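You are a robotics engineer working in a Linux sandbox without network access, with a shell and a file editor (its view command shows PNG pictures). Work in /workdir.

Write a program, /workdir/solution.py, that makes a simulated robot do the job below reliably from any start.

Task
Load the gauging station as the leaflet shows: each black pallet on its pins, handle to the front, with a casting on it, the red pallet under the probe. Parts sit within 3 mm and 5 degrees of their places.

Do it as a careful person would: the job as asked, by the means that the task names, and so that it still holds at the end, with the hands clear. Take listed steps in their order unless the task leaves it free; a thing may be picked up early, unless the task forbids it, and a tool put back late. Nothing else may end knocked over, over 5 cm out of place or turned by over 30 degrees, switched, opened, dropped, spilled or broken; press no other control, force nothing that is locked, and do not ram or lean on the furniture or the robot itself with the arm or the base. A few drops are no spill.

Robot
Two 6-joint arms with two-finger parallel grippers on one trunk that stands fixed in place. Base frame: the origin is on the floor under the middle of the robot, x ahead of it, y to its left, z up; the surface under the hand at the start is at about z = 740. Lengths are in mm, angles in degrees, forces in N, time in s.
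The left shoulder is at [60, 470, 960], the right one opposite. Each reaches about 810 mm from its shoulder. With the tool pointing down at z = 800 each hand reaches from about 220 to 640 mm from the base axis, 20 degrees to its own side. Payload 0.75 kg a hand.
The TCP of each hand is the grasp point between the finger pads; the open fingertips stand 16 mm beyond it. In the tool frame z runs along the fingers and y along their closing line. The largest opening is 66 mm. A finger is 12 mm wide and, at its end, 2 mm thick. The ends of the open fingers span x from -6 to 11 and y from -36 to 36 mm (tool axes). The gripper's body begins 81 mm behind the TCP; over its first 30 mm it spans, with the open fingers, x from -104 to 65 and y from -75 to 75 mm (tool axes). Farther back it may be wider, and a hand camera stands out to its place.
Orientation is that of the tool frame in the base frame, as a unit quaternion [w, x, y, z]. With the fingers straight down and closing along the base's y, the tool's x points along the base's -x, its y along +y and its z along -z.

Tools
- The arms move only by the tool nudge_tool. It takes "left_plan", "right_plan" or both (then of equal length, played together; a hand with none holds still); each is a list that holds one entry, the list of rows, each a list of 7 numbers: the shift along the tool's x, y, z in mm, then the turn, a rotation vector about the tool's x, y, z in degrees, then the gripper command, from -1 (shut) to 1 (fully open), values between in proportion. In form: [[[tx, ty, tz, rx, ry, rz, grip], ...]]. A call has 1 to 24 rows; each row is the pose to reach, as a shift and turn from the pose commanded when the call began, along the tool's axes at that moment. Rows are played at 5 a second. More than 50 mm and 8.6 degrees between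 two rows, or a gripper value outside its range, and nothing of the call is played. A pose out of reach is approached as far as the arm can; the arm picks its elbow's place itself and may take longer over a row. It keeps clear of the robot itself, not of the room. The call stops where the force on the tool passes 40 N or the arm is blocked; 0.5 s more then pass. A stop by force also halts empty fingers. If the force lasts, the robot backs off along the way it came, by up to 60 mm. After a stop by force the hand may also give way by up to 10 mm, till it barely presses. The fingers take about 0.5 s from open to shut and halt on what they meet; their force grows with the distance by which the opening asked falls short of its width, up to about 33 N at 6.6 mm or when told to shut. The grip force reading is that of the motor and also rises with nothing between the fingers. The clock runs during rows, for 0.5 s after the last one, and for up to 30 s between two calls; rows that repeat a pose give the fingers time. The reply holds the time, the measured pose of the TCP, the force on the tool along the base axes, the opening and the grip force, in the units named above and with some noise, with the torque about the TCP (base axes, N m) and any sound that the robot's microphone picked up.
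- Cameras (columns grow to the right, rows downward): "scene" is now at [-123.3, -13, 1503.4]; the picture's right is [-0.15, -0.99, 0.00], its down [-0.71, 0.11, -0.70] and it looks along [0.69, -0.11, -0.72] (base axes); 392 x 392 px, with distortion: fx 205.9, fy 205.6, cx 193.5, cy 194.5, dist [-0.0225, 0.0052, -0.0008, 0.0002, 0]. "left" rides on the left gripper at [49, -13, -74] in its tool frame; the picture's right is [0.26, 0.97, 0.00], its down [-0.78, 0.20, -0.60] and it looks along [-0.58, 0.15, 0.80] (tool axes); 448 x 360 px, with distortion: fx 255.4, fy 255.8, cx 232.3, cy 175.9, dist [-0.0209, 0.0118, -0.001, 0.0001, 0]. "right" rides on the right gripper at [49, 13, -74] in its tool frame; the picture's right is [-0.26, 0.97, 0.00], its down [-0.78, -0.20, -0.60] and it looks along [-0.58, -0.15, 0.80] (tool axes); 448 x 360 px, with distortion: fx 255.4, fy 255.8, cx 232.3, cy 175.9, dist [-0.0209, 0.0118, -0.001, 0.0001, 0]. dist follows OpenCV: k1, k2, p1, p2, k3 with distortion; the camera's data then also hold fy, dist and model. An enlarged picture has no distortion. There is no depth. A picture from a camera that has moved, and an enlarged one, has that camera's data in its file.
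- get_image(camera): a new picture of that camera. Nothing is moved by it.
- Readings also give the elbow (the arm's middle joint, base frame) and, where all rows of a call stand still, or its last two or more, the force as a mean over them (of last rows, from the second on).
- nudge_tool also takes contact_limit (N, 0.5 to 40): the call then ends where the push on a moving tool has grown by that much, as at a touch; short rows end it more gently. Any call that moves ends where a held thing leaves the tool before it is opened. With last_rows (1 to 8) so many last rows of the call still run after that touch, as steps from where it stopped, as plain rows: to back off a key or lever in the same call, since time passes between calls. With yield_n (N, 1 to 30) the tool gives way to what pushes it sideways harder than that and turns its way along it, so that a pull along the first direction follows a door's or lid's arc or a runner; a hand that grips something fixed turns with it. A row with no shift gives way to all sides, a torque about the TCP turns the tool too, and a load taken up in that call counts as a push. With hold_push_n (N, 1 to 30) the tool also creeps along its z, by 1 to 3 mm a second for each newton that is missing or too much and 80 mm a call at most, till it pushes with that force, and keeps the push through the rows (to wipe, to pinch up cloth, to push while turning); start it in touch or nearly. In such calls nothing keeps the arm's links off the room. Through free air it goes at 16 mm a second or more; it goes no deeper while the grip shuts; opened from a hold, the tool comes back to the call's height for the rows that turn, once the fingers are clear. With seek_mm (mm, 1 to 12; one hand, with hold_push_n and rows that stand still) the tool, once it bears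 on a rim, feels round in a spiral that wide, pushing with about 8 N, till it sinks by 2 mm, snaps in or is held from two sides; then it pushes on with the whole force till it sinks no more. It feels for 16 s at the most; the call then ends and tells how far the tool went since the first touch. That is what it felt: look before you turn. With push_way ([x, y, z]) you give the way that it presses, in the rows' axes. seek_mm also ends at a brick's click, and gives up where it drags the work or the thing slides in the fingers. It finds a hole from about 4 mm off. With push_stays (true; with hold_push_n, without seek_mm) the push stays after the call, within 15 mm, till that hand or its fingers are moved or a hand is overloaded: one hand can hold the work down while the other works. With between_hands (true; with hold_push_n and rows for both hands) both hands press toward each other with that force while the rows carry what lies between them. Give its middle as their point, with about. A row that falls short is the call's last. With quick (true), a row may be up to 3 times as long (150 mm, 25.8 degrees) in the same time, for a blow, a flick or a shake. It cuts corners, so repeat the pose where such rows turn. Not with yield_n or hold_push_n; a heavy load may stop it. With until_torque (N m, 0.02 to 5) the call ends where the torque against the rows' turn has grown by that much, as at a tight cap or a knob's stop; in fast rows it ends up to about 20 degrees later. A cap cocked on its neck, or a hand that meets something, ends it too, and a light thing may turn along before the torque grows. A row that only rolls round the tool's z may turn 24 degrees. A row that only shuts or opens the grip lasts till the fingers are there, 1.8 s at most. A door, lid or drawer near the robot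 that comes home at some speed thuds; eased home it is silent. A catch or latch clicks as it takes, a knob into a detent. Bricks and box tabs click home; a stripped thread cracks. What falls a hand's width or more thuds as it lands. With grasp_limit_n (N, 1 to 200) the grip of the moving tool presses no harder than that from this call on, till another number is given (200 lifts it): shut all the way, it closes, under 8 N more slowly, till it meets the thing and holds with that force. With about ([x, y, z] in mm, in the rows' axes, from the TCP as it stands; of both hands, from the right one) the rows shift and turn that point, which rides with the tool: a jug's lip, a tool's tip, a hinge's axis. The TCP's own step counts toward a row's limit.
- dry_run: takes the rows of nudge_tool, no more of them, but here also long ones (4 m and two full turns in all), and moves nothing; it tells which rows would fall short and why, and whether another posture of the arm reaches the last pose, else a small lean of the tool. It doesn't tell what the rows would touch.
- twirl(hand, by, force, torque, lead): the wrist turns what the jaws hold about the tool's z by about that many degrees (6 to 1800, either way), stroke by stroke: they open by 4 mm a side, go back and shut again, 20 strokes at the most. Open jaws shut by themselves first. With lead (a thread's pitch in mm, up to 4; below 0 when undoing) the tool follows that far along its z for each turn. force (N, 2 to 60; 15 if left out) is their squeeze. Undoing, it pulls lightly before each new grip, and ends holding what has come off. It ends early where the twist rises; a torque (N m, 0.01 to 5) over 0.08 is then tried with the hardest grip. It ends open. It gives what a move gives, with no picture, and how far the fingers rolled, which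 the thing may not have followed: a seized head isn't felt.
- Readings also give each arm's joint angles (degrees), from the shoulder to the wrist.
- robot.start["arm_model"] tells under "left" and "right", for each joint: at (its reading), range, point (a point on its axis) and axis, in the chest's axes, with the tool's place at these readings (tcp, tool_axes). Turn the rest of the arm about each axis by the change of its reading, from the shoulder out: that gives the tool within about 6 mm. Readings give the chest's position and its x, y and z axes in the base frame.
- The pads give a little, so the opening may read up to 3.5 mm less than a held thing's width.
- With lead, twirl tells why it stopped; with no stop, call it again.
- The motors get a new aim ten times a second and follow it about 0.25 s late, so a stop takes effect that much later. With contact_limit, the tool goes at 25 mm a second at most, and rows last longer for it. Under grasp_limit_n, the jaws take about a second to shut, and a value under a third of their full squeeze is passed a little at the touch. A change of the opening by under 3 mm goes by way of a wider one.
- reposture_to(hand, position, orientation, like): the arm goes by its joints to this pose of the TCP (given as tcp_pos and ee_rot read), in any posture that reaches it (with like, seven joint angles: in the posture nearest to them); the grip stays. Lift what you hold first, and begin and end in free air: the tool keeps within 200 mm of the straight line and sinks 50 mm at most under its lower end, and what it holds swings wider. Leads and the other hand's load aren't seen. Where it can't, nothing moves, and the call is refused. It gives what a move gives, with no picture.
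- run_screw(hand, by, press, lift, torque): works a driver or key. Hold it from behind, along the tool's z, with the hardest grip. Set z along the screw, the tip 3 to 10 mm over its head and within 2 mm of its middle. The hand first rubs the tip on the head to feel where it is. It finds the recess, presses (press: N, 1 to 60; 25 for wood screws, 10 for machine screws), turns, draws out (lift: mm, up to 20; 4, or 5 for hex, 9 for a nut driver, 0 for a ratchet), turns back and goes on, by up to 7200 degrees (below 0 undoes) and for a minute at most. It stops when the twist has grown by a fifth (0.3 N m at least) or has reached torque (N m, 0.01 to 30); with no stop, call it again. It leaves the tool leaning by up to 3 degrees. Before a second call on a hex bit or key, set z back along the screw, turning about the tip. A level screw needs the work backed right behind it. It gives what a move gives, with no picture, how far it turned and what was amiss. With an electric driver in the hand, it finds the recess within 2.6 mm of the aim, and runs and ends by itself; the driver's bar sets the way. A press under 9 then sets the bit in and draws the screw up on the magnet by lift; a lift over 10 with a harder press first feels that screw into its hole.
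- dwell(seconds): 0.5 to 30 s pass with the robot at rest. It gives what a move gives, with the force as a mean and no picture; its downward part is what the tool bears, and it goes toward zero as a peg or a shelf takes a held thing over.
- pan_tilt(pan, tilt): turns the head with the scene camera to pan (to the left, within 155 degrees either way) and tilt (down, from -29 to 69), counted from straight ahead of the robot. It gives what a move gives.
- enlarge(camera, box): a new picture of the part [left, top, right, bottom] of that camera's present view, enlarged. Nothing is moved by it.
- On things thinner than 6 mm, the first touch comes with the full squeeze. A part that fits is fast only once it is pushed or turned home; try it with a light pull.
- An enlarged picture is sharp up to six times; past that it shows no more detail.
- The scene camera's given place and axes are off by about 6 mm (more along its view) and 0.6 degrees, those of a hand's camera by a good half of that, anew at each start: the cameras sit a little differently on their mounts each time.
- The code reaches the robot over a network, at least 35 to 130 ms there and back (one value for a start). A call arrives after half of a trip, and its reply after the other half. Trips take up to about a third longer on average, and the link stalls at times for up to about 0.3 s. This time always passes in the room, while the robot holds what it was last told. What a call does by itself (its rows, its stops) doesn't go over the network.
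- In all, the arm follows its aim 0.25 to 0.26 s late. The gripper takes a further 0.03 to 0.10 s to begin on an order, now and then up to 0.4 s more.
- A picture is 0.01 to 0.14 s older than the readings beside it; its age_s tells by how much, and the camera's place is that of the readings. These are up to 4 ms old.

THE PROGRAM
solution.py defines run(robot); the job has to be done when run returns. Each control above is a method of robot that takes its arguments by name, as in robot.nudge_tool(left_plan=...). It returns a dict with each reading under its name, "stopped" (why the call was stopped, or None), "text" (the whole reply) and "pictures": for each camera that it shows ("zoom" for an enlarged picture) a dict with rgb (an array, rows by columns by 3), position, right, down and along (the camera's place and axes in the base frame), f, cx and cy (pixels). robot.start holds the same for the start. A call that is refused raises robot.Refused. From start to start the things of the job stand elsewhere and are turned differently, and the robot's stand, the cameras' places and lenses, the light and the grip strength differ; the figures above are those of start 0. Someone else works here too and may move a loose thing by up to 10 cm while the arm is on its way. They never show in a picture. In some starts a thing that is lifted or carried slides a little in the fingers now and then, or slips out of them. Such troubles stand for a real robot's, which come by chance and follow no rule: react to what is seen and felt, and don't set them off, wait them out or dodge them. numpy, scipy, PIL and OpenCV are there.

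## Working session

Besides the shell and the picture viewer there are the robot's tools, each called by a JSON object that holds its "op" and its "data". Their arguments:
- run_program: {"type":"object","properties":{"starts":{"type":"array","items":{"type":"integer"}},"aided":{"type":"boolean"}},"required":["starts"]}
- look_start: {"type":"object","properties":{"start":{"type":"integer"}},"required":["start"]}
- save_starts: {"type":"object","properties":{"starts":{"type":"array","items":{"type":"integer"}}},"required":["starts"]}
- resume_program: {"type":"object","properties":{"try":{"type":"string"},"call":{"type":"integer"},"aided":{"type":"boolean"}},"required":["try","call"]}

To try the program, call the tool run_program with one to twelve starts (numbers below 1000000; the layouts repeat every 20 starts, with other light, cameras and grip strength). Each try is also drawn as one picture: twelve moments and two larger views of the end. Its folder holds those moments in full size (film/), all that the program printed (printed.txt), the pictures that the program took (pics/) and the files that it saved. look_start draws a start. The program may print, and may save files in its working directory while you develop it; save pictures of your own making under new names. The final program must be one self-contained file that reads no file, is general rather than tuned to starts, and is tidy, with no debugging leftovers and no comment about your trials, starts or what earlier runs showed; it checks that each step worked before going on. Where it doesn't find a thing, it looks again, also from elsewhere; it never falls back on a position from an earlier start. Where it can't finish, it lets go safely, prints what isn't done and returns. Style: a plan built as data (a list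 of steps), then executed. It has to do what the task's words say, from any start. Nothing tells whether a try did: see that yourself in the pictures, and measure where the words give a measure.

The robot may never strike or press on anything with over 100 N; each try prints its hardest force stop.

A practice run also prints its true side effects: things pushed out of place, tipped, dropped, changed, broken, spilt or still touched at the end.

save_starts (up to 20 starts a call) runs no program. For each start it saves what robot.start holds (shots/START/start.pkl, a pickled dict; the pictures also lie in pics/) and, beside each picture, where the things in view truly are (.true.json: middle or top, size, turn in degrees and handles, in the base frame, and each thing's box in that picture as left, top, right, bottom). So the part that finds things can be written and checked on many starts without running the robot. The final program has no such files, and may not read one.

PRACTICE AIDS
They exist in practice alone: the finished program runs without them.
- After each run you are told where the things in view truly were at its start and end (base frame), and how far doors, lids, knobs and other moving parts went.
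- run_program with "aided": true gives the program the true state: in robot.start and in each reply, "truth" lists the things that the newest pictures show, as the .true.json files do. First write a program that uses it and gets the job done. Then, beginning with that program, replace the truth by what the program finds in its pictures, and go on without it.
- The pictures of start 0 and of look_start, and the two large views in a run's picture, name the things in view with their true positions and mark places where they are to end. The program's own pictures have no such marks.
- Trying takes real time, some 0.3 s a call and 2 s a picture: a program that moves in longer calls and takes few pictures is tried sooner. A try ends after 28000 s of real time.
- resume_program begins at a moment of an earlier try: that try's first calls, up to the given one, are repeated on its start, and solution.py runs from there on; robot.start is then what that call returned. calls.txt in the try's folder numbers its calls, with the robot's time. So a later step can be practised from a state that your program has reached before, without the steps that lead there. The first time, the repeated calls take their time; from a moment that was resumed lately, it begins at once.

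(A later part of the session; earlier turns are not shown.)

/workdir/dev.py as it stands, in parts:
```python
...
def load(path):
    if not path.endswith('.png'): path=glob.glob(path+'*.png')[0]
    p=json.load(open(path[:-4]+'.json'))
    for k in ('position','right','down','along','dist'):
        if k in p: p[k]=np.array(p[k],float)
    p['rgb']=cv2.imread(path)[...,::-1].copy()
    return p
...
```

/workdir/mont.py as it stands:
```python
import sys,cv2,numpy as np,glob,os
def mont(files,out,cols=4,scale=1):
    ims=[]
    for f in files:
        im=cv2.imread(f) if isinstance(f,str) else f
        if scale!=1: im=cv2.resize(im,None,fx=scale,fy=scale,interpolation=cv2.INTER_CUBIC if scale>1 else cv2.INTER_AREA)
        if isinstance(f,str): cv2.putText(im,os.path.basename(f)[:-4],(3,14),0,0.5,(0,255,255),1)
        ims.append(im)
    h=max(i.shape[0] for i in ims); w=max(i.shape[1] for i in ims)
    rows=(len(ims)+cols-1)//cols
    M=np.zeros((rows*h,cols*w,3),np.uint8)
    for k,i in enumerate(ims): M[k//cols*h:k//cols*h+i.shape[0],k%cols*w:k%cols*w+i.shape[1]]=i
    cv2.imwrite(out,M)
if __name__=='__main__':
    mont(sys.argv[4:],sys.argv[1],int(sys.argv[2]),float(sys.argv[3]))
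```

```bash
cd /workdir; cat src/e_survey.py src/f_hand.py
```

```text
# ---------------------------------------------------------------- finding the things

TABLE_Z, TRAY_FLOOR = 740.0, 4.0
AREA = box(190, 760, -700, 620, TABLE_Z, TABLE_Z + 60)  # where loose things are looked for
COUNTS = {"station": 1, "leaflet": 1, "tray": 1, "red": 1, "black": 3, "casting": 3}
GOOD_SHARE = {"station": 0.7, "leaflet": 0.75, "tray": 0.45, "red": 0.78, "black": 0.78, "casting": 0.65}
ON_TABLE = (30, 30, 5, 0.6, 0.6, 20)  # the slack of a fit for what stands on the table
# The enlarged parts of the scene camera's picture, as slopes: left, top, right, bottom.
TILES = [(-0.65, -0.65, 0.65, 0.1)] + [(left, -0.24, left + 0.58, 0.34) for left in (-0.85, -0.29, 0.27)]


def scene_view(robot, pan=0):
    """A sharp view of the table from the head, whose pose is set right by the platform's edge."""
    robot.pan_tilt(pan=pan, tilt=50)
    pictures = [robot.get_image(camera="scene")["pictures"]["scene"]]
    plain = View(pictures[0])
    for tile in TILES:
        pixels = np.clip(np.reshape(tile, (2, 2)) * plain.f + plain.centre, 0, plain.size - 1)
        pictures.append(robot.enlarge(camera="scene", box=pixels.astype(int).ravel().tolist())["pictures"]["zoom"])
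    view = mosaic(pictures, 700, np.array([-0.85, -0.55]), np.array([0.85, 0.34]))
    eye = frame(view.pose[:3, 3])
    edge = Shape([moved_edges(PLATFORM_EDGE, inv(eye))], [box(-1, 1, -1, 1, 500, 501)])
    seen = fit([view], edge, inv(view.pose) @ eye, slack=(4, 4, 4, 0.4, 0.4, 0.4), reaches=(20, 14, 8, 4, 2))
    if seen.share > 0.5:
        view.pose = eye @ inv(seen.pose)
    return view


def screens_of(things, camera):
    """What may stand in the way of a camera at that pose, in its frame."""
    back = inv(camera)
    return [(thing.shape, back @ thing.pose, 2) for thing in things] + [(PLATFORM, back, 4)]


def spots(view, kind, count):
    """The places whose colours, seen from above, are most like such a thing's."""
    pitch, height = 3.0, {"casting": 22, "station": 40}.get(kind, 14)
    xs, ys = (np.arange(AREA[:, k].min(), AREA[:, k].max(), pitch) for k in (0, 1))
    grid = np.stack(np.broadcast_arrays(xs[:, None], ys, TABLE_Z + height), axis=-1)
    pixels = view.pixels(apply(inv(view.pose), grid))
    seen = view.shows(pixels) & ~PLATFORM.hides(view.pose[:3, 3], grid.reshape(-1, 3), 6).reshape(grid.shape[:2])
    colours = view.colours(pixels, 1.0)
    table = np.median(colours[seen], axis=0)
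    red, green, blue = np.moveaxis(np.where(seen[..., None], colours / table, 1), -1, 0)

    def disc(image, outer, inner=0.0):
        radii = norm(np.mgrid[-20:21, -20:21], axis=0) * pitch
        kernel = (inner <= radii) & (radii <= outer)
        return cv2.filter2D(image, -1, kernel / kernel.sum())

    if kind == "casting":
        likeness = 2 * disc(red, 25, 20) - disc(red, 18, 14) - disc(red, 35, 29)
    elif kind == "black":
        dark = np.clip(0.85 - np.max([red - 0.25, green, blue - 0.2], axis=0), 0, 0.25)
        likeness = disc(dark, 42) - disc(dark, 60, 54) / 2
    else:
        likeness = disc({"red": red - green, "tray": blue - red}[kind], 45)
        if kind == "tray":
            likeness = cv2.GaussianBlur(likeness, (0, 0), 15)
    peaks = np.argwhere(likeness == cv2.dilate(likeness, np.ones((13, 13))))
    peaks = sorted(map(tuple, peaks), key=lambda peak: -likeness[peak])[:count]
    return [grid[peak][:2] for peak in peaks]


def guesses_for(view, kind, found):
    """Groups of poses that such a thing may have, and how far (mm) from them it may be."""
    if kind == "station":
        return [[level(x, y, TABLE_Z, yaw) for yaw in range(-12, 13, 3)] for x in (440, 520, 600) for y in (-120, 0, 120)], 75
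    if kind == "leaflet":
        station = found[0].pose
        return [[station @ level(x, y, 0, yaw) for yaw in range(-24, 25, 3)] for x in (120, 180) for y in (-120, -20, 80)], 65
    if kind == "tray":
        return [[level(x, y + along, TABLE_Z, yaw) for yaw in range(-40, 41, 5) for along in (-50, 0, 50)]
                for x, y in spots(view, kind, 2)], 40
    if kind == "casting":
        return [[level(x, y, TABLE_Z + TRAY_FLOOR)] for x, y in spots(view, kind, 10)], 12
    return [[level(x, y, TABLE_Z, yaw) for yaw in range(0, 360, 10)] for x, y in spots(view, kind, 2 * COUNTS[kind] + 1)], 32


def stood(pose, eye, height):
    """The level pose at that height which looks from the eye like the given one."""
    place = eye + (pose[:3, 3] - eye) * (height - eye[2]) / (pose[2, 3] - eye[2])
    return level(*place, yaw_of(pose))


def find(view, kind, found, count):
    """Up to count things of a kind in a view, besides those already found."""
    back, shape, screens = inv(view.pose), SHAPES[kind], screens_of(found, view.pose)
    groups, reach = guesses_for(view, kind, found)
    fits = []
    for group in groups:
        reach_px = reach * view.f[0] / (back @ group[0])[2, 3]
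        for _, pose in search(view, shape, [back @ guess for guess in group], screens, reach_px, 1.5 + reach / 50)[:2]:
            prior = back @ stood(view.pose @ pose, view.pose[:3, 3], group[0][2, 3])
            fits.append(fit([view], shape, prior, screens, slack=ON_TABLE, reaches=(5, 3, 2, 2)))
            if kind == "casting":
                fits[-1] = fit([view], shape, by_lugs(view, fits[-1].pose, screens), screens, slack=ON_TABLE, reaches=(2, 2))
    things = []
    for best in sorted(fits, key=lambda result: -result.merit):
        pose = stood(view.pose @ best.pose, view.pose[:3, 3], groups[0][0][2, 3])
        rivals = [thing for thing in found + things if thing.kind == kind or {thing.kind, kind} <= {"black", "red", "casting"}]
        if len(things) < count and best.share > GOOD_SHARE[kind] and all(gap(pose, rival.pose)[0] > 45 for rival in rivals):
            things.append(Thing(kind, pose)); things[-1].fit = best
    return things


def by_lugs(view, pose, screens):
    """A casting's pose turned about its axis to where the bright lugs show."""
    ring = visible_edges(LUG_RING, pose, screens)
    if len(ring) < 30:
        return pose
    red = view.colours(view.pixels(apply(pose, ring[:, :3]))[None], 0.8)[0, :, 0]
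    bright = np.clip(red - np.median(red), 0, None)
    waves = 360 / LUG_PITCH
    phase = np.angle((bright - bright.mean()) @ np.exp(1j * waves * np.arctan2(ring[:, 1], ring[:, 0])), deg=True)
    return pose @ level(0, 0, 0, phase / waves)

# ---------------------------------------------------------------- the hands

FINGERTIP = np.array([2.7, 0, 15.4])  # the middle of the fingers' ends, in the tool's frame
WEIGHTS = {"black": (1.0, (-15, 0, 11)), "red": (1.3, (-12, 0, 14)), "casting": (0.15, (0, 0, 8))}  # with their middles
CLOSE_SHARE = 0.6  # of a thing's edges, those that must show in a hand's picture


def rod(first, second):
    """A pose at one point whose z points to the other."""
    along = (second - first) / norm(second - first)
    across = np.cross(along, [0.01, 0.02, 1])
    across /= norm(across)
    return frame(first, np.column_stack([across, np.cross(along, across), along]))


def locate(views, shape, expected, screens, reach):
    """The best fit of a shape within reach mm of an expected pose, in the camera's frame."""
    slack = (30, 30, 30, 8, 8, 8)
    best = fit(views, shape, expected, screens, slack=slack)
    if best.share < 0.85:
        guesses = [frame(expected[:3, 3] * scale, expected[:3, :3] @ turn((0, pitch, yaw)))
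                   for scale in (0.93, 1, 1.07) for pitch, yaw in ((0, 0), (0, -5), (0, 5), (6, 0), (-6, 0))]
        reach_px = min(75, reach * views[0].f[0] / max(expected[2, 3], 100))
        starts = search(views[0], shape, guesses, screens, reach_px, 2.5)[:5]
        best = max([best] + [fit(views, shape, start, screens, slack=slack) for _, start in starts],
                   key=lambda result: result.merit)
    if best.count >= 30:
        best = fit(views, shape, best.pose, screens, slack=slack, reaches=(3, 2, 1.5))
    return best


class Hand(Arm):
    """An arm with its camera. What the cameras see ties the motors' readings to the room."""

    def __init__(self, robot, name):
        super().__init__(robot, name)
        self.lens = View(robot.start["pictures"][name])
        self.told_mount = self.mount = inv(self.pose) @ self.lens.pose  # the camera, in the tool's frame
        self.shift, self.twist = np.zeros(3), np.eye(3)
        self.load, self.hold = None, None  # what it carries, and that thing's pose in the tool's frame
        self.rest = frame((330, 480 * self.side, 1100), tool(0))

    @property
    def place(self):
        """The tool's pose in the room."""
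        return frame(self.pose[:3, 3] + self.shift, self.twist @ self.pose[:3, :3])

    @place.setter
    def place(self, place):
        self.shift, self.twist = place[:3, 3] - self.pose[:3, 3], place[:3, :3] @ self.pose[:3, :3].T

    @property
    def camera(self):
        return self.place @ self.mount

    def reading(self, place):
        """What the motors read with the tool at a place."""
        return frame(place[:3, 3] - self.shift, self.twist.T @ place[:3, :3])

    def carry(self, thing, hold=None):
        """From now on it holds this thing, or nothing."""
        self.load, self.hold, self.weight = thing, hold, 0.0
        if thing:
            self.weight, middle = WEIGHTS[thing.kind]
            self.weight_at = apply(hold, middle)

    def move(self, place, pace=12.0, **options):
        return self.go(self.reading(place), pace, **options)

    def parts(self, place=None):
        """Its gripper, links and load as things, here or at another place."""
        place = self.place if place is None else place
        elbow, wrist, _ = self.links(self.joints(place))
        parts = [Thing("gripper", place, GRIPPER), Thing("fingers", place, fingers_shape(round(self.width))),
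                 Thing("link", rod(self.shoulder, elbow), LINK), Thing("link", rod(elbow, wrist), LINK)]
        return parts + ([Thing(self.load.kind, place @ self.hold)] if self.load else [])

    def view_of(self, picture):
        view = View(picture)
        self.pose = view.pose @ inv(self.told_mount)
        return view

    def look(self):
        return self.view_of(self.robot.get_image(camera=self.name)["pictures"][self.name])

    def zoom(self, points):
        """An enlarged picture of the part of its view where these points are."""
        lens = self.lens
        pixels = lens.pixels(apply(inv(self.camera), points))
        size = (lens.size - 1) * np.clip((np.ptp(pixels, axis=0) + 24) / lens.size, 0.2, 1).max()
        corner = np.clip((pixels.min(axis=0) + pixels.max(axis=0) - size) / 2, 0, lens.size - 1 - size)
        part = np.concatenate([corner, corner + size]).astype(int).tolist()
        return self.view_of(self.robot.enlarge(camera=self.name, box=part)["pictures"]["zoom"])

    def screens(self, things):
        """What may stand before its camera, its own fingers included."""
        return screens_of(things, self.camera) + [(fingers_shape(round(self.width)), inv(self.mount), 1.0)]

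    def calibrate(self):
        """Find how the camera sits on its mount, from the outline of the open fingers."""
        view, shape, told = self.look(), fingers_shape(round(self.width)), inv(self.told_mount)
        view.rgb = np.repeat(np.clip(view.rgb.max(axis=2, keepdims=True), 40, 95), 3, axis=2)
        fits = [fit([view], shape, told @ frame(offset), prior=told, slack=(5, 5, 5, 0.2, 0.2, 0.2),
                    reaches=(14, 10, 6, 3, 2)) for offset in itertools.product((-4, 4), repeat=3)]
        best = max(fits, key=lambda result: result.share)
        note(self.name, 'calibrate', best.share, six(inv(best.pose) @ told))
        if best.share > 0.8:
            self.mount = inv(best.pose)
        return best.share > 0.8

    def seek(self, views, thing, others, reach):
        """A thing's pose in the camera's frame, within reach mm of where it should be."""
        shape, expected, screens = CLOSE_SHAPES[thing.kind], inv(self.camera) @ thing.pose, self.screens(others)
        best = locate(views, shape, expected, screens, reach)
        debug(f'{self.name} {thing.kind}', views[0], [(shape, best.pose, screens)], best); note('   off', six(inv(expected) @ best.pose)); keep_seek(views, thing.kind, expected, screens, reach, best)
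        if best.share < CLOSE_SHARE or best.count < 30:
            raise Trouble(f"the {self.name} hand doesn't see the {thing.kind}")
        return best.pose

    def sight(self, views, thing, others, reach):
        """Tell the hand's place from pictures of a thing that stands still."""
        self.place = thing.pose @ inv(self.mount @ self.seek(views, thing, others, reach))
        note('   corr', self.name, 'q', self.joints(self.pose).round(1), 'shift', self.shift, 'twist', rotvec(self.twist)); LOG.append((self.name, 0, self.pose, self.place))
```

```bash
cd /workdir; cat src/g_plan.py
```

```text
# ---------------------------------------------------------------- room to move

MARGIN = 32.0  # kept on the way, where the hand's place is known from the motors alone


def nearest(points, things, limit):
    """How near the points come to the things; limit at the most."""
    low, high = points.min(axis=0), points.max(axis=0)
    middle, radius = (low + high) / 2, norm(high - low) / 2
    for thing in things:
        back = inv(thing.pose)
        centre = apply(back, middle)
        if norm(centre - np.clip(centre, thing.shape.low, thing.shape.high)) < radius + limit:
            limit = min(limit, thing.shape.distance(apply(back, points), max(limit, 1)))
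    return limit


def body_clearance(hand, place, things, limit):
    """How near the gripper's body and the arm come to the things and the table."""
    elbow, wrist, _ = hand.links(hand.joints(place))
    body, arm = apply(place, GRIPPER.skin), np.vstack([np.linspace(end, elbow, 10) for end in (hand.shoulder, wrist)])
    return min(nearest(body, things, limit), body[:, 2].min() - TABLE_Z, nearest(arm, things, limit + 38) - 38)


def platform_clearance(place, limit):
    """The robot keeps its hands off its platform as if they were fully open."""
    return PLATFORM.distance(apply(place, np.vstack([GRIPPER.skin, fingers_shape(FULL_OPENING).skin])), limit)


def clearance(hand, place, things, limit=MARGIN):
    """How near the hand, its arm and its load come to anything."""
    points = apply(place, fingers_shape(round(hand.width)).skin)
    if hand.load:
        points = np.vstack([points, apply(place @ hand.hold, hand.load.shape.skin)])
    return min(body_clearance(hand, place, things, limit), platform_clearance(place, limit), nearest(points, things, limit),
               PLATFORM.distance(points, limit), points[:, 2].min() - TABLE_Z)


def raised(hand, place, height):
    """A place lifted to a height and drawn in toward the shoulder as far as the arm's reach asks."""
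    if height <= place[2, 3]:
        return place
    place = shifted(place, z=height - place[2, 3])
    inward = hand.shoulder[:2] - (place[:2, 3] - WRIST_TO_TCP * place[:2, 2])
    for _ in range(40):
        if hand.joints(place)[2] > JOINT_RANGE[2, 0] + 4:
            break
        place = shifted(place, *(5 * inward / norm(inward)))
    return place


def standoff(place, distance):
    """A place back from another, half along the fingers and half upward."""
    way = [0, 0, 1] - place[:3, 2]
    return shifted(place, *(distance * way / norm(way)))


def sweep(hand, first, last, keep_level):
    """A smooth way between two places, by the joints or with the load kept level; empty if there is none."""
    start, end = hand.joints(first), hand.joints(last)
    span = max(gap(first, last)[0] / 22, np.abs((end - start) / [2.5, 2.5, 3, 5, 5, 6]).max())
    shares = eased(1 + int(1.5 * span))
    path = [hand.pose_at(start + share * (end - start)) for share in shares]
    if not keep_level:
        return path
    yaw = yaw_of(last @ inv(first))
    for swing in (yaw, yaw - 360 * np.sign(yaw)):
        lean = rotvec(turn((0, 0, -swing)) @ last[:3, :3] @ first[:3, :3].T)
        turns = [turn((0, 0, share * swing)) @ turn(share * lean) @ first[:3, :3] for share in shares]
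        level_path = [frame(place[:3, 3] + WRIST_TO_TCP * (axes[:, 2] - place[:3, 2]), axes) for place, axes in zip(path, turns)]
        leeway = hand.leeway([first] + level_path)
        if np.abs(np.diff(hand.joints(np.array([first] + level_path)), axis=0)).max() < 12 \
                and leeway.min() > min(0, leeway[0], leeway[-1]) - 1:
            return level_path
    return []


# A way's height, and its middle stop: how far along, how much of the turn is done, and how far toward the robot.
DETOURS = sorted(itertools.product((0, 830, 860, 900, 950, 1000, 1060, 1130),
                                   [(0, 0, 0), *itertools.product((0.2, 0.6, 0.9, 1.15), (0, 0.5, 1), (70, 130, 190))]),
                 key=lambda detour: max(detour[0], 800) + 0.3 * detour[1][2])


def route(hand, start, goal, things, keep_level=False):
    """The lowest way from start to goal that keeps the margin, as far as its ends do; empty if there is none."""
    ends, lifts = [(end, clearance(hand, end, things)) for end in (start, goal)], {}

    def is_clear(place):
        wanted = min([MARGIN] + [room + 0.15 * gap(place, end)[0] for end, room in ends])
        return clearance(hand, place, things) > wanted - 4

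    for height, (share, turned, pull) in DETOURS:
        if 0 < height <= min(start[2, 3], goal[2, 3]):
            continue
        if height not in lifts:
            lifts[height] = [raised(hand, start, height), raised(hand, goal, height)]
        stops = lifts[height]
        if pull:
            position = blend(*stops, share)[:3, 3] - [pull, 0, 0]
            position[2] = max(stop[2, 3] for stop in stops)
            stops = [stops[0], frame(position, blend(*stops, turned)[:3, :3]), stops[1]]
        if not all(stop is start or stop is goal or hand.leeway(stop) > -3 and is_clear(stop) for stop in stops):
            continue
        legs = [sweep(hand, first, last, keep_level) for first, last in zip([start] + stops, stops + [goal]) if first is not last]
        path = [place for leg in legs for place in leg]
        if all(legs) and all(map(is_clear, path[4::8] + path[::8] + path[2::4])):
            return path
    return []


# ---------------------------------------------------------------- where to watch from

def lookouts(hand, targets, others, obstacles):
    """Places from which the hand's camera sees much of the targets, the best first."""
    centre, choices = targets[0].pose[:3, 3] + [0, 0, 15], []
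    for distance, slope, heading in itertools.product((220, 270, 330), (25, 40, 52), range(0, 360, 15)):
        axes = tool(heading, slope)
        eye = centre - distance * axes[:, 2]
        turns = [axes @ turn((0, 0, spin)) @ turn((0, 14, 0)) for spin in range(-150, 151, 30)]
        places = [frame(eye - each @ hand.mount[:3, 3], each) for each in turns]
        places = [place for leeway, place in sorted(zip(hand.leeway(places), places), key=lambda pair: -pair[0]) if leeway > 3]
        if places:
            camera = places[0] @ hand.mount
            counts = [len(visible_edges(target.shape, inv(camera) @ target.pose,
                                        screens_of([thing for thing in others if thing is not target], camera)))
                      for target in targets]
            choices.append((counts[0] * min(counts[-1], 120) / distance ** 0.5, places))
    for _, places in sorted(choices, key=lambda choice: -choice[0]):
        yield from itertools.islice((place for place in places if clearance(hand, place, obstacles, 50) >= 50), 1)


# ---------------------------------------------------------------- choosing grips

@dataclass(eq=False)
class Grip:
    """A way to hold a kind of thing."""
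    pose: np.ndarray  # the tool's, in the thing's frame
    liking: float
    opening: float
    width: tuple  # what the fingers read when they hold it


@dataclass
class Handling:
    """How a kind of thing is held and brought to its seat."""
    grips: list
    turns: list  # the turns about its z that leave it the same
    entry: float  # how high over its seat it meets the pins or the spigot
    approach: list  # (x, z) from its seat: where it is looked at on its way in


def pallet_grips(x, z, liking, opening, width, lean=0, most=50):
    """Fingers that close along a pallet's length, so that its weight can't turn it between them.

    Their ends are at x and z; they tilt to the side by up to most, and lean back toward the handle's end."""
    grips = []
    for heading, tilt in itertools.product((-90, 90), range(-most, most + 1, 10)):
        axes = turn((0, -lean, 0)) @ tool(heading, tilt)
        tips = np.array([x, 0, z + 3 * abs(np.sin(np.radians(tilt)))])
        grips.append(Grip(frame(tips - axes @ FINGERTIP, axes), liking * (1 - abs(tilt) / 250), opening, width))
    return grips


def casting_grip(tilt):
    """Castings are held across their wall, between the lugs."""
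    axes = tool(0, tilt)
    return Grip(frame([0, 0, 14.5] - axes @ [2.5, 0, 11], axes), 1 - abs(tilt) / 200, FULL_OPENING, (45, 58))


HANDLE_GRIPS = pallet_grips(-68.9, 21, 1.0, FULL_OPENING, (55, 60)) + pallet_grips(-68.2, 10.6, 0.7, FULL_OPENING, (58.5, 64), 17, 20)
HANDLING = {
    "black": Handling(HANDLE_GRIPS + pallet_grips(0, 26, 0.8, 36, (14, 19)), [0], PIN_HEIGHT, [(0, 42), (0, 11)]),
    "red": Handling(HANDLE_GRIPS + pallet_grips(0, 27, 0.8, 54, (36, 42)), [0], PIN_HEIGHT, [(-105, 32), (-55, 14), (0, 11)]),
    "casting": Handling([casting_grip(tilt) for tilt in range(-50, 51, 10)], list(range(0, 360, LUG_PITCH)),
                        SPIGOT_TOP - BOSS_TOP, [(0, 44), (0, 16)]),
}
LOOK_DISTANCES = (80, 28)  # from where a hand looks at what it is about to grip
LIFT = 38.0


def hover(kind, pose, grip, seating):
    """The hand's place over a thing's pose, after lifting it or before it goes in."""
    x, z = HANDLING[kind].approach[0] if seating else (0, LIFT)
    return pose @ shifted(grip.pose, x=x, z=z)


def fitness(hand, kind, grip, pose, things, seating):
    """From 0 to 1, how much room a hand has to take or leave a thing at a pose with this grip."""
    places = [pose @ grip.pose, standoff(pose @ grip.pose, LOOK_DISTANCES[0]), hover(kind, pose, grip, seating)]
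    score = min(1.0, hand.leeway(places).min() / 18)
    for place in places:
        if score > 0:
            fingers = apply(place, fingers_shape(grip.opening).skin)
            score = min(score, (platform_clearance(place, 23) - 3) / 20, (nearest(fingers, things, 11) - 2) / 9,
                        (body_clearance(hand, place, things, 30) - 6) / 24)
    return score


@dataclass
class Hold:
    """A way to hold a thing where it is taken or left."""
    score: float
    hand: Hand
    grip: Grip
    pose: np.ndarray
    seating: bool = False

    @property
    def place(self):
        return self.pose @ self.grip.pose


def holds(hands, kind, pose, things, seating=False):
    """All holds that have room, for any of the thing's like poses."""
    handling, found = HANDLING[kind], []
    for hand, grip, yaw in itertools.product(hands, handling.grips, handling.turns):
        turned = pose @ level(0, 0, 0, yaw)
        found.append(Hold(grip.liking * fitness(hand, kind, grip, turned, things, seating), hand, grip, turned, seating))
    return [hold for hold in found if hold.score > 0]


def direct_moves(takes, leaves):
    """(score, take, leave) for each pair of holds with one grip."""
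    return [(min(take.score, leave.score) * (1 + 0.1 * max(take.score, leave.score) - gap(take.pose, leave.pose)[1] / 900), take, leave)
            for take in takes for leave in leaves if take.hand is leave.hand and take.grip is leave.grip]


def relay_moves(thing, takes, leaves, station, things, count=6):
    """Moves to a free spot on the table from where another grip leads on."""
    centres = [apply(station.pose, (x, y, 0)) for x in range(-220, 81, 30) for y in range(-520, 351, 30)]
    centres = [centre for centre in centres if centre[0] > 270 and nearest(centre[None] + [0, 0, 10], things, 65) >= 65]
    if not (takes and leaves and centres):
        return []
    spots = np.array([[level(*centre, yaw) for yaw in range(0, 360, 20)] for centre in centres])
    firsts, seconds = (np.array([np.minimum(hold.score, hold.hand.leeway(spots @ hold.grip.pose) / 22) for hold in each])
                       for each in (takes, leaves))
    onward = np.max([np.roll(seconds.max(axis=0), yaw // 20, axis=1) for yaw in HANDLING[thing.kind].turns], axis=0)
    hopes = np.minimum(firsts.max(axis=0), onward) - norm(spots[..., :3, 3] - thing.pose[:3, 3], axis=-1) / 2000
    moves = []
    for index in np.argsort(-hopes, axis=None)[:1500]:
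        where = np.unravel_index(index, hopes.shape)
        spot, take = spots[where], takes[firsts[:, where[0], where[1]].argmax()]
        if hopes[where] < 0.05 or sum(move[0] > hopes[where] - 0.15 for move in moves) >= count:
            break
        if nearest(apply(spot, thing.shape.skin), things, 25) < 25:
            continue
        score = min(take.score, fitness(take.hand, thing.kind, take.grip, spot, things, False))
        if score > 0:
            rooms = []
            for yaw in HANDLING[thing.kind].turns:
                second = seconds[:, where[0], (where[1] + yaw // 20) % hopes.shape[1]]
                leave = leaves[second.argmax()]
                rooms.append(min(second.max(), fitness(leave.hand, thing.kind, leave.grip, spot @ level(0, 0, 0, yaw), things, False)))
            score = min(score, max(rooms), hopes[where]) * (1 - gap(take.pose, spot)[1] / 900)
            moves.append((score, take, Hold(score, take.hand, take.grip, spot)))
    return [move for move in moves if move[0] > 0]
```

```bash
cd /workdir; cat src/h_cell.py src/z_run.py dbg.py build.sh
```

```text
# ---------------------------------------------------------------- the work

NAMES = {"black": "a black pallet", "red": "the red pallet", "casting": "a casting"}
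NEST_NAMES = ["in the left nest", "in the middle nest", "in the right nest", "under the probe"]


@dataclass(frozen=True)
class Step:
    """A thing of that kind is to sit in that nest."""
    kind: str
    nest: int

    def __str__(self):
        return f"{NAMES[self.kind]} {NEST_NAMES[self.nest]}"


class Cell:
    """The two hands, what is known of the things, and the moves that load the station."""

    def __init__(self, robot):
        self.robot = robot
        self.hands = [Hand(robot, "left"), Hand(robot, "right")]
        self.things = []
        self.seated = {}  # for each step that is done, its thing
        self.taken = None  # the last hold taken, with the hand's reading there

    @property
    def station(self):
        return self.things[0]

    def other(self, hand):
        return self.hands[hand is self.hands[0]]

    def besides(self, *things):
        return [thing for thing in self.things if thing not in things]

    def obstacles(self, hand):
        return self.besides(hand.load, self.other(hand).load) + self.other(hand).parts()

    def seat_of(self, step):
        return self.station.pose @ NESTS[step.nest] @ level(0, 0, BOSS_TOP if step.kind == "casting" else 0)

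    # ---- getting about

    def prepare(self):
        for hand in self.hands:
            hand.go(hand.rest, 40)
            hand.reposture(hand.rest)
            hand.calibrate()

    def travel(self, hand, goal, path=None):
        things = self.obstacles(hand)
        path = path or hand.load and route(hand, hand.place, goal, things, True) or route(hand, hand.place, goal, things)
        if not path:
            raise Trouble(f"the {hand.name} hand has no free way")
        arrived = hand.follow([hand.reading(place) for place in path])
        if hand.load:
            self.check_grip(hand)
        if not arrived:
            raise Trouble(f"the {hand.name} hand didn't get to its place")

    def park(self, hand):
        if gap(hand.pose, hand.rest)[0] > 30:
            self.travel(hand, hand.rest)
        hand.place = hand.pose
        hand.grip(FULL_OPENING)
        hand.reposture(hand.rest)

    def survey(self):
        """Look at the whole table: check what is known, and search for the rest."""
        view = scene_view(self.robot)
        kept = []
        for thing in self.things:
            screens = screens_of(self.besides(thing), view.pose)
            seen = fit([view], thing.shape, inv(view.pose) @ thing.pose, screens, slack=(2, 2, 1, 0.5, 0.5, 2), reaches=(3, 2))
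            distance, angle = gap(view.pose @ seen.pose, thing.pose)
            note('check', thing.kind, round(seen.share, 2), seen.count, round(distance, 1), round(angle, 1))
            if thing is self.station or seen.share > GOOD_SHARE[thing.kind] - 0.1 and distance < 4 and angle < 4:
                kept.append(thing)
        self.things = kept
        self.seated = {step: thing for step, thing in self.seated.items() if thing in kept}
        for kind, count in COUNTS.items():
            missing = count - sum(thing.kind == kind for thing in self.things)
            if missing:
                self.things += find(view, kind, self.things, missing)
            if not self.things:
                raise Trouble("the station isn't to be seen")
        debug('survey', view, [(t.shape, inv(view.pose) @ t.pose) for t in self.things], k=1)

    # ---- one thing from one place to another

    def choose(self, thing, goal):
        """The best holds to take a thing and to leave it: at its goal, or else on the way there."""
        things = self.besides(thing)
        takes, leaves = holds(self.hands, thing.kind, thing.pose, things), holds(self.hands, thing.kind, goal, things, True)
        moves = direct_moves(takes, leaves)
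        if max((move[0] for move in moves), default=0) < 0.45:
            moves += [(0.6 * score, take, leave) for score, take, leave in relay_moves(thing, takes, leaves, self.station, things)]
        for score, take, leave in sorted(moves, key=lambda move: -move[0])[:10]:
            hand = take.hand
            hand.carry(thing, inv(take.grip.pose))
            path = route(hand, hover(thing.kind, take.pose, take.grip, False),
                         hover(thing.kind, leave.pose, leave.grip, leave.seating), self.obstacles(hand), True)
            hand.carry(None)
            if path:
                note('move', thing.kind, hand.name, round(score, 2), 'grip z', take.grip.pose[:3, 2], 'at', take.grip.pose[0, 3].round(), 'seat' if leave.seating else leave.pose[:2, 3])
                return take, leave
        raise Trouble(f"there is no way to move the {thing.kind}")

    def take(self, thing, hold):
        hand = hold.hand
        thing.pose = hold.pose
        self.travel(hand, standoff(hold.place, LOOK_DISTANCES[0]))
        hand.sight([hand.look()], thing, self.besides(thing), 45)
        if norm(hand.shift) > 35 or norm(rotvec(hand.twist)) > 11:
            raise Trouble(f"the {thing.kind} has been moved")
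        for distance in LOOK_DISTANCES[1:]:
            hand.move(standoff(hold.place, distance))
            hand.sight([hand.look()], thing, self.besides(thing), 10)
        hand.grip(hold.grip.opening)
        hand.move(standoff(hold.place, 8), 8)
        hand.move(hold.place, 4, free=False)
        note('   at grip', six(inv(hold.pose) @ hand.place @ inv(hold.grip.pose)))
        hand.grip(0)
        hand.grip(0)
        hand.carry(thing, inv(hold.grip.pose))
        self.taken = hold, hand.pose
        note('   width', hand.width)
        self.check_grip(hand)
        hand.move(shifted(hand.place, z=LIFT), 8)
        self.check_grip(hand)

    def check_grip(self, hand):
        low, high = self.taken[0].grip.width
        if not low < hand.width < high:
            thing = hand.load
            hand.carry(None)
            self.things.remove(thing)
            raise Trouble(f"the {thing.kind} isn't in the fingers")

    def release(self, hand):
        thing = hand.load
        thing.pose = hand.place @ hand.hold
        hand.carry(None)
        hand.grip(self.taken[0].grip.opening)
        hand.grip(self.taken[0].grip.opening)
        hand.move(standoff(hand.place, LOOK_DISTANCES[0]), 8)

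    def set_down(self, hold):
        hand = hold.hand
        self.travel(hand, shifted(hold.place, z=LIFT))
        hand.move(shifted(hold.place, z=8), 8)
        hand.move(shifted(hold.place, z=-3), 3, free=False)
        self.release(hand)

    def post_watcher(self, hold, support):
        """Bring the other hand to where its camera sees the load go in."""
        hand, watcher = hold.hand, self.other(hold.hand)
        parts = hand.parts(hold.place)
        obstacles = self.obstacles(watcher) + parts + hand.parts(standoff(hold.place, LOOK_DISTANCES[0]))
        places = lookouts(watcher, [parts[-1], support], self.besides(hand.load) + parts, obstacles)
        for place in itertools.islice(places, 8):
            path = route(watcher, watcher.place, place, self.obstacles(watcher))
            if path:
                return self.travel(watcher, place, path)
        raise Trouble("there is no place to watch from")

    def tie(self, hand, support, seat):
        """Tell the watching hand's place from the support, and the carrying hand's roughly from its load."""
        watcher = self.other(hand)
        others, view = self.besides(hand.load, support), watcher.look()
        watcher.sight([view], support, others + hand.parts(), 45)
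        self.watch(hand, view, 30)
        close = watcher.zoom(apply(seat, box(-60, 60, -50, 50, -22, 0)))
        watcher.sight([close, view], support, others + hand.parts(), 5)

    def watch(self, hand, view=None, reach=10):
        """Tell a hand's place from where the other one sees its load."""
        watcher, (*parts, carried) = self.other(hand), hand.parts()
        views = [view or watcher.zoom(carried.points)]
        hand.place = watcher.camera @ watcher.seek(views, carried, self.besides(hand.load) + parts, reach) @ inv(hand.hold)
        if norm(rotvec(hand.twist)) > 14:
            raise Trouble(f"the {carried.kind} has turned in the fingers")

    def seat(self, step, hold):
        hand, watcher, handling, seat = hold.hand, self.other(hold.hand), HANDLING[step.kind], hold.pose
        thing = hand.load
        support = self.seated[Step("black", step.nest)] if step.kind == "casting" else self.station
        self.travel(hand, hover(step.kind, seat, hold.grip, True))
        self.post_watcher(hold, support)
        self.tie(hand, support, seat)
        self.watch(hand)

        def bring(x, z, pace=6, **options):
            hand.move(seat @ frame((x, 0, z)) @ inv(hand.hold), pace, **options)
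            self.check_grip(hand)
            self.watch(hand)
            off = inv(seat) @ hand.place @ hand.hold
            note('   LOAD', six(off), 'shift', hand.shift, 'twist', rotvec(hand.twist))
            return off

        for x, z in handling.approach:
            off = bring(x, z)
        for _ in range(10):
            if off[2, 3] < handling.entry - 4:
                break
            if norm(off[:2, 3]) < 1.3 and norm(rotvec(off)) < 2 and off[2, 3] > handling.entry + 1:
                off = bring(0, -1, 3, free=False)
            else:
                off = bring(0, handling.approach[-1][1], 4)
        else:
            raise Trouble(f"the {step.kind} doesn't go in")
        self.release(hand)
        thing.pose = seat
        off = inv(seat) @ watcher.camera @ watcher.seek([watcher.zoom(thing.points)], thing, self.besides(thing) + hand.parts(), 10)
        note('   FINAL', six(off))
        self.seated[step] = thing
        self.park(watcher)

    def carry_out(self, step):
        """Bring the rightmost loose thing of its kind toward its seat."""
        loose = [thing for thing in self.things if thing.kind == step.kind and thing not in self.seated.values()]
        if not loose:
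            raise Trouble(f"no loose {step.kind} is to be seen")
        thing = min(loose, key=lambda each: each.pose[1, 3])
        take, leave = self.choose(thing, self.seat_of(step))
        self.take(thing, take)
        if leave.seating:
            self.seat(step, leave)
        else:
            self.set_down(leave)
        self.park(take.hand)

    def recover(self):
        """After a mishap: put back what is still held, and get both hands out of the way."""
        for hand in sorted(self.hands, key=lambda each: each.load is not None):
            if gap(hand.pose, hand.rest)[0] > 30:
                if hand.load:
                    hold, reading = self.taken
                    hand.move(shifted(hand.place, z=20), 6)
                    hand.shift, hand.twist = hold.place[:3, 3] - reading[:3, 3], hold.place[:3, :3] @ reading[:3, :3].T
                    self.set_down(hold)
                else:
                    hand.grip(max(hand.width, 48))
                    hand.move(standoff(hand.place, 40), 8)
            self.park(hand)


PLAN = [Step(kind, nest) for kind in ("black", "casting") for nest in (2, 1, 0)] + [Step("red", 3)]


def run(robot):
    cell = Cell(robot)
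    cell.prepare()
    troubles = 0
    try:
      while troubles < 3:
        cell.survey()
        left = [step for step in PLAN if step not in cell.seated]
        if not left:
            break
        note('=====', left[0], round(time.time() - T0), 'call', robot.calls)
        try:
            cell.carry_out(left[0])
        except Trouble as trouble:
            print(left[0], trouble); note('TROUBLE', trouble)
            troubles += 1
            cell.recover()
    except Trouble as e:
        print('fatal', e)
    print(len(cell.seated), 'seated', round(time.time() - T0), round(time.process_time()))

# ---- development only
import os, pickle, time
T0=time.time(); LOG=[]; MOVES=[]
np.set_printoptions(precision=2,suppress=True,linewidth=200)
_N=[0]
def _draw(view,items,k=1.5):
    im=cv2.resize(np.clip(view.rgb[...,::-1],0,255).astype(np.uint8),None,fx=k,fy=k,interpolation=cv2.INTER_CUBIC)
    for it in items:
        shape,pose=it[:2]; screens=it[2] if len(it)>2 else ()
        e,px,n=edge_image(view,visible_edges(shape,pose,screens),pose)
        if not len(e): continue
        m,s=nearest_steps(view,e,px,n,2)
        for u,nn,mm,ss in zip(px,n,m,s):
            t=np.array([nn[1],-nn[0]])*1.2
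            cv2.line(im,tuple((((u-t+.5)*k-.5)*16).round().astype(int)),tuple((((u+t+.5)*k-.5)*16).round().astype(int)),(0,255,0) if ss>0.008 and abs(mm)<1.3 else (255,0,255),1,cv2.LINE_AA,4)
    return im
def debug(name,view,items,*fits,k=1.5):
    _N[0]+=1
    im=_draw(view,items,k); txt=f'{_N[0]} {name} '+' '.join(f'{f.share:.2f}/{f.count}' for f in fits)
    cv2.putText(im,txt,(4,16),0,.55,(0,0,0),3); cv2.putText(im,txt,(4,16),0,.55,(0,255,255),1)
    cv2.imwrite(f'd{_N[0]:03d}.jpg',im); note(txt)
_LOG=open('dbg.txt','w')
def note(*a): print(*a,file=_LOG,flush=True)
def six(T): return np.concatenate([T[:3,3],rotvec(T)])

SEEKS=[]; _SH={}
def keep_seek(views,kind,expected,screens,reach,best):
    for sh,_,_ in screens: _SH[id(sh)]=[h.points for h in sh.hulls]
    SEEKS.append(dict(n=_N[0],views=[(v.pose[:3,3],v.f,v.centre) for v in views],kind=kind,expected=expected,screens=[(id(s),p,m) for s,p,m in screens],reach=reach,pose=best.pose,share=best.share,count=best.count))
class _Counting:
    def __init__(self, robot): self._r=robot; self.calls=0; self.start=robot.start; self.Refused=robot.Refused
    def __getattr__(self, name):
        f=getattr(self._r,name)
        def g(**k):
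            self.calls+=1
            return f(**k)
        return g
if 'run' in globals():
    _run=run
    def run(robot):
        try: return _run(_Counting(robot))
        finally: pickle.dump((LOG,MOVES), open('log.pkl', 'wb')); pickle.dump((SEEKS,_SH), open('seeks.pkl', 'wb'))
#!/bin/bash
# build.sh [test.py]: solution.py from the parts
cd /workdir
if [ -n "$1" ]; then cat src/[a-y]_*.py dbg.py $1 > solution.py; else cat src/[a-z]_*.py dbg.py > solution.py; fi
```

```bash
cd /workdir; ls runs/037_start33 | head -100 | tr '\n' ' '; echo; tail -40 runs/037_start33/dbg.txt; cat runs/037_start33/printed.txt; ls start0/pics
```

```text
calls.txt d001.jpg d002.jpg d003.jpg d004.jpg d005.jpg d006.jpg d007.jpg d008.jpg d009.jpg d010.jpg d011.jpg d012.jpg d013.jpg d014.jpg d015.jpg d016.jpg d017.jpg d018.jpg d019.jpg d020.jpg d021.jpg d022.jpg d023.jpg d024.jpg d025.jpg d026.jpg d027.jpg d028.jpg d029.jpg d030.jpg d031.jpg d032.jpg d033.jpg d034.jpg d035.jpg d036.jpg d037.jpg d038.jpg d039.jpg d040.jpg d041.jpg d042.jpg d043.jpg d044.jpg d045.jpg d046.jpg d047.jpg d048.jpg d049.jpg d050.jpg d051.jpg d052.jpg d053.jpg d054.jpg d055.jpg d056.jpg d057.jpg d058.jpg d059.jpg d060.jpg d061.jpg d062.jpg dbg.txt film film.png log.pkl pics printed.txt seeks.pkl solution.py 
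check black 0.92 134 0.8 0.6
50 survey 
===== a casting in the right nest 444 call 220
move casting right 1.01 grip z [ 0.17  0.   -0.98] at 1.0 seat
51 right casting 0.89/134
   off [-2.31 -7.48  9.38 -0.25  0.87 -6.61]
   corr right q [ 63.1  21.6 104.2 -12.2  51.   74.7] shift [ 0.62  6.48 -9.39] twist [ 0.16 -0.92  6.6 ]
52 right casting 0.89/134
   off [-0.16 -1.08 -2.05  0.2   0.05 -0.04]
   corr right q [ 61.8  26.4 105.7 -12.4  45.7  80.9] shift [ 0.81  7.73 -7.34] twist [-0.05 -0.95  6.64]
   at grip [-0.04  0.18 -1.51  0.04  0.07 -0.05]
   width 54.4
53 left black 0.85/132
   off [ -3.09   5.04 -10.83  -2.39   2.91   2.25]
   corr left q [-77.9  23.3 104.4  87.3  47.9  35.4] shift [-2.24 -5.42  5.65] twist [ 2.39 -2.91 -2.25]
54 left casting 0.86/102
   off [-8.61  5.35 12.71 -0.69 -0.05 -3.67]
55 left black 0.85/257
   off [ 0.53 -0.8  -0.35 -0.26 -0.14  0.12]
   corr left q [-78.   23.3 104.4  87.3  47.9  35.5] shift [-2.29 -4.96  6.63] twist [ 2.64 -2.76 -2.38]
56 left casting 0.88/115
   off [-0.56  0.07  0.58  0.23 -0.06 -0.85]
57 left casting 0.92/121
   off [-1.12 -0.73 -2.04 -0.31  0.18  2.38]
   LOAD [-1.73 -0.37 39.64 -0.33  0.06  2.17] shift [-9.43 12.84  3.9 ] twist [-0.85 -0.88  4.51]
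58 left casting 0.88/109
   off [-1.5  -0.07  1.66  0.67  4.28 -2.61]
   LOAD [ 0.1   0.86 20.68  1.01  4.01 -2.44] shift [-9.02 12.39  5.44] twist [-0.03  3.41  1.95]
59 left casting 0.89/111
   off [ 0.07  0.29  0.21 -0.16  1.47 -0.19]
   LOAD [ 1.23  1.25 20.99  0.33  1.1  -0.24] shift [-8.29 12.74  5.64] twist [-0.16  4.88  1.77]
60 left casting 0.90/112
   off [-0.62  0.21  0.32  0.04  1.71 -2.19]
   LOAD [ 0.88  1.11 21.08  0.73  1.33 -2.18] shift [-8.14 12.9   5.93] twist [ 0.01  6.62 -0.4 ]
61 left casting 0.86/108
   off [-1.14  0.12  0.35  0.05  3.17  2.18]
   LOAD [ 0.82  1.27 20.89  0.7   2.53  2.08] shift [-7.86 13.04  6.21] twist [-0.1   9.76  1.82]
62 left casting 0.88/108
   off [-0.94  0.43  0.39  0.64  4.53 -4.13]
TROUBLE the casting has turned in the fingers
The left arm was stopped: stopped in row 23 (left hand): the held thing left the tool; the commanded pose is now the measured one
a black pallet in the left nest the black isn't in the fingers
a casting in the right nest the left hand doesn't see the casting
a casting in the right nest the casting has turned in the fingers
3 seated 549 72
000_left.json
000_left.png
000_right.json
000_right.png
000_scene.json
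000_scene.png
```

```bash
cd /workdir; python3 -c "
import json
d=json.load(open('shots/0/pics/000_scene.true.json'))
print(json.dumps(d)[:4000])
"; ls survey/0/pics view | head -80
```

```text
{"time_s": 0.0, "things": [{"name": "small pallet", "centre": [343.0, 215.0, 757.0], "size": [80.0, 148.0, 34.0], "yaw": 179.0, "tilt": 0, "foot_top_z": [740.0, 774.0], "box": [99, 238, 139, 259]}, {"name": "small casting", "centre": [399.0, -23.0, 754.0], "size": [56.0, 56.0, 20.0], "yaw": -115.0, "tilt": 0, "foot_top_z": [744.0, 764.0], "box": [170, 223, 183, 235]}, {"name": "small pallet", "centre": [577.0, 264.0, 757.0], "size": [80.0, 148.0, 34.0], "yaw": 145.0, "tilt": 0, "foot_top_z": [740.0, 774.0], "box": [99, 198, 132, 219]}, {"name": "small casting", "centre": [380.0, -119.0, 754.0], "size": [56.0, 56.0, 20.0], "yaw": -56.0, "tilt": 0, "foot_top_z": [744.0, 764.0], "box": [193, 224, 206, 235]}, {"name": "small pallet", "centre": [376.0, -473.0, 757.0], "size": [80.0, 148.0, 34.0], "yaw": 34.0, "tilt": 0, "foot_top_z": [740.0, 774.0], "box": [260, 209, 289, 236]}, {"name": "small casting", "centre": [383.0, -214.0, 754.0], "size": [56.0, 56.0, 20.0], "yaw": -39.0, "tilt": 0, "foot_top_z": [744.0, 764.0], "box": [214, 220, 227, 232]}, {"name": "small master pallet", "centre": [560.0, -468.0, 759.0], "size": [80.0, 148.0, 38.0], "yaw": 88.0, "tilt": 0, "foot_top_z": [740.0, 778.0], "box": [251, 180, 273, 205]}, {"name": "casting tray", "centre": [380.0, -119.0, 747.0], "size": [300.0, 100.0, 14.0], "yaw": -90.0, "tilt": 0, "foot_top_z": [740.0, 754.0], "box": [164, 217, 235, 245]}]}
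survey/0/pics:
000_left.json
000_left.png
000_right.json
000_right.png
000_scene.json
000_scene.png
003_scene.json
003_scene.png
004_zoom.json
004_zoom.png
005_zoom.json
005_zoom.png
006_zoom.json
006_zoom.png
007_zoom.json
007_zoom.png
008_zoom.json
008_zoom.png
009_zoom.json
009_zoom.png
010_zoom.json
010_zoom.png

view:
m.png
m2.png
scenes0.png
scenes1.png
```

View /workdir/start0/pics/000_scene.png

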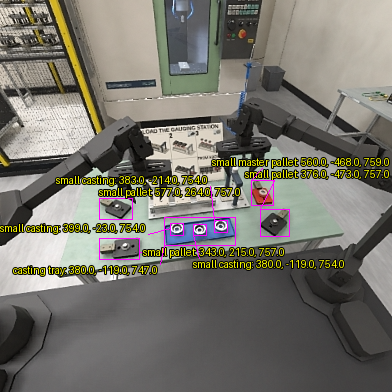

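```bash
cd /workdir; ls runs | tr '\n' ' '; echo; ls runs/00[1-6]*/pics | head -120 | tr '\n' ' '; python3 mont.py view/m.png 3 1 survey/0/pics/00[4-9]_zoom.png
```

```text
002_start1 003_start0 004_start0 005_start1 005_start10 005_start3 005_start4 006_start0 006_start11 006_start2 006_start5 006_start6 006_start7 006_start8 006_start9 007_start12 007_start13 007_start14 007_start15 007_start16 007_start17 007_start18 007_start19 008_start0 009_start0 010_start0 011_start0 012_start0 013_start0 014_start1 015_start1 015_start2 016_start2 017_start1 017_start2 018_start0 019_start0 020_start0 021_start0 022_start13 023_start13 024_start13 025_start13 026_start13 027_start13 028_start1 028_start2 029_start2 030_start1 030_start3 030_start6 031_start1 032_start6 033_start3 033_start6 034_start1 034_start6 035_start13 035_start6 036_start6 037_start20 037_start26 037_start33 
runs/002_start1/pics: 000_left.json 000_left.png 000_right.json 000_right.png 000_scene.json 000_scene.png  runs/003_start0/pics: 000_left.json 000_left.png 000_right.json 000_right.png 000_scene.json 000_scene.png 003_scene.json 003_scene.png 004_zoom.json 004_zoom.png 005_zoom.json 005_zoom.png 006_zoom.json 006_zoom.png 007_zoom.json 007_zoom.png 008_zoom.json 008_zoom.png 009_zoom.json 009_zoom.png 010_zoom.json 010_zoom.png 011_zoom.json 011_zoom.png 012_zoom.json 012_zoom.png 013_zoom.json 013_zoom.png 014_zoom.json 014_zoom.png 015_zoom.json 015_zoom.png  runs/004_start0/pics: 000_left.json 000_left.png 000_right.json 000_right.png 000_scene.json 000_scene.png 003_scene.json 003_scene.png 004_zoom.json 004_zoom.png 005_zoom.json 005_zoom.png 006_zoom.json 006_zoom.png 007_zoom.json 007_zoom.png 008_zoom.json 008_zoom.png 010_left.json 010_left.png 011_zoom.json 011_zoom.png 014_left.json 014_left.png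 015_zoom.json 015_zoom.png 017_left.json 017_left.png 018_zoom.json 018_zoom.png 022_left.json 022_left.png 023_zoom.json 023_zoom.png 026_left.json 026_left.png 027_zoom.json 027_zoom.png 028_scene.json 028_scene.png 029_zoom.json 029_zoom.png 031_left.json 031_left.png 032_zoom.json 032_zoom.png 035_left.json 035_left.png 036_zoom.json 036_zoom.png 040_right.json 040_right.png 041_zoom.json 041_zoom.png 042_scene.json 042_scene.png 043_zoom.json 043_zoom.png 045_right.json 045_right.png 046_zoom.json 046_zoom.png 047_scene.json 047_scene.png 048_zoom.json 048_zoom.png 050_right.json 050_right.png 051_zoom.json 051_zoom.png  runs/005_start1/pics: 000_left.json 000_left.png 000_right.json 000_right.png 000_scene.json 
```

View /workdir/view/m.png

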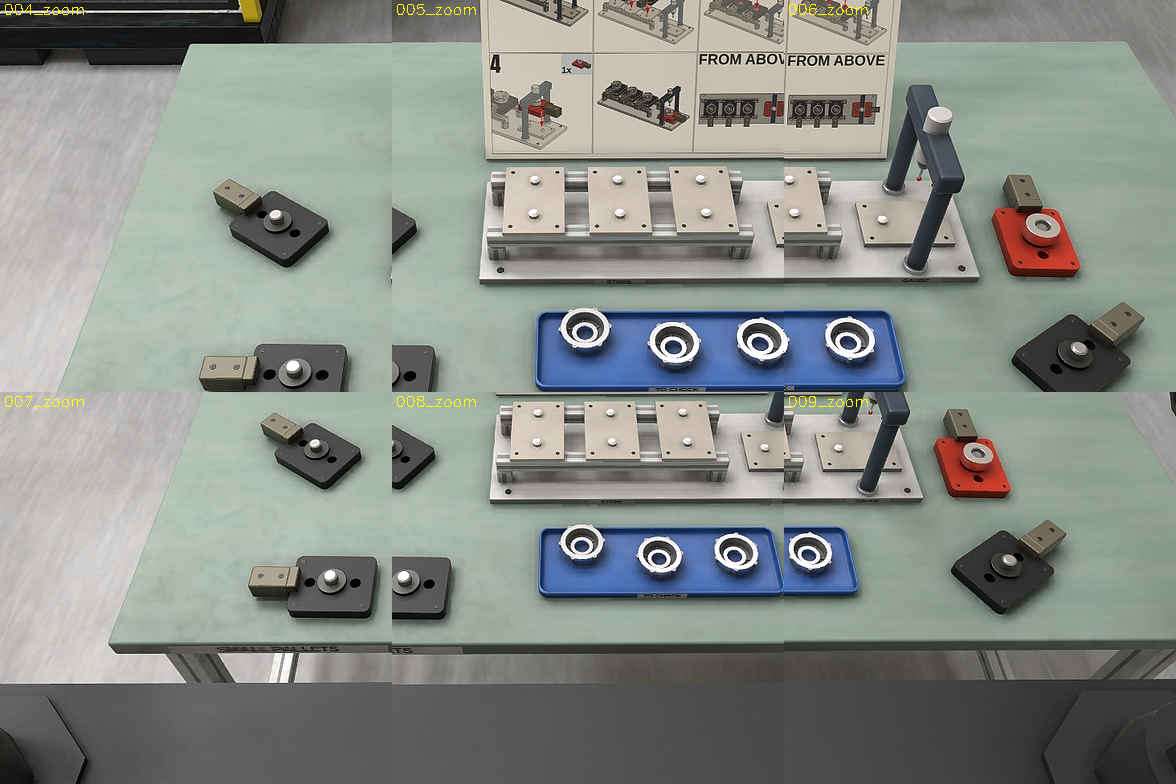

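```bash
cd /workdir; python3 mont.py view/m.png 4 0.8 runs/004_start0/pics/00[4-8]_zoom.png runs/003_start0/pics/00[4-9]_zoom.png runs/003_start0/pics/010_zoom.png
```

```text
(no output)
```

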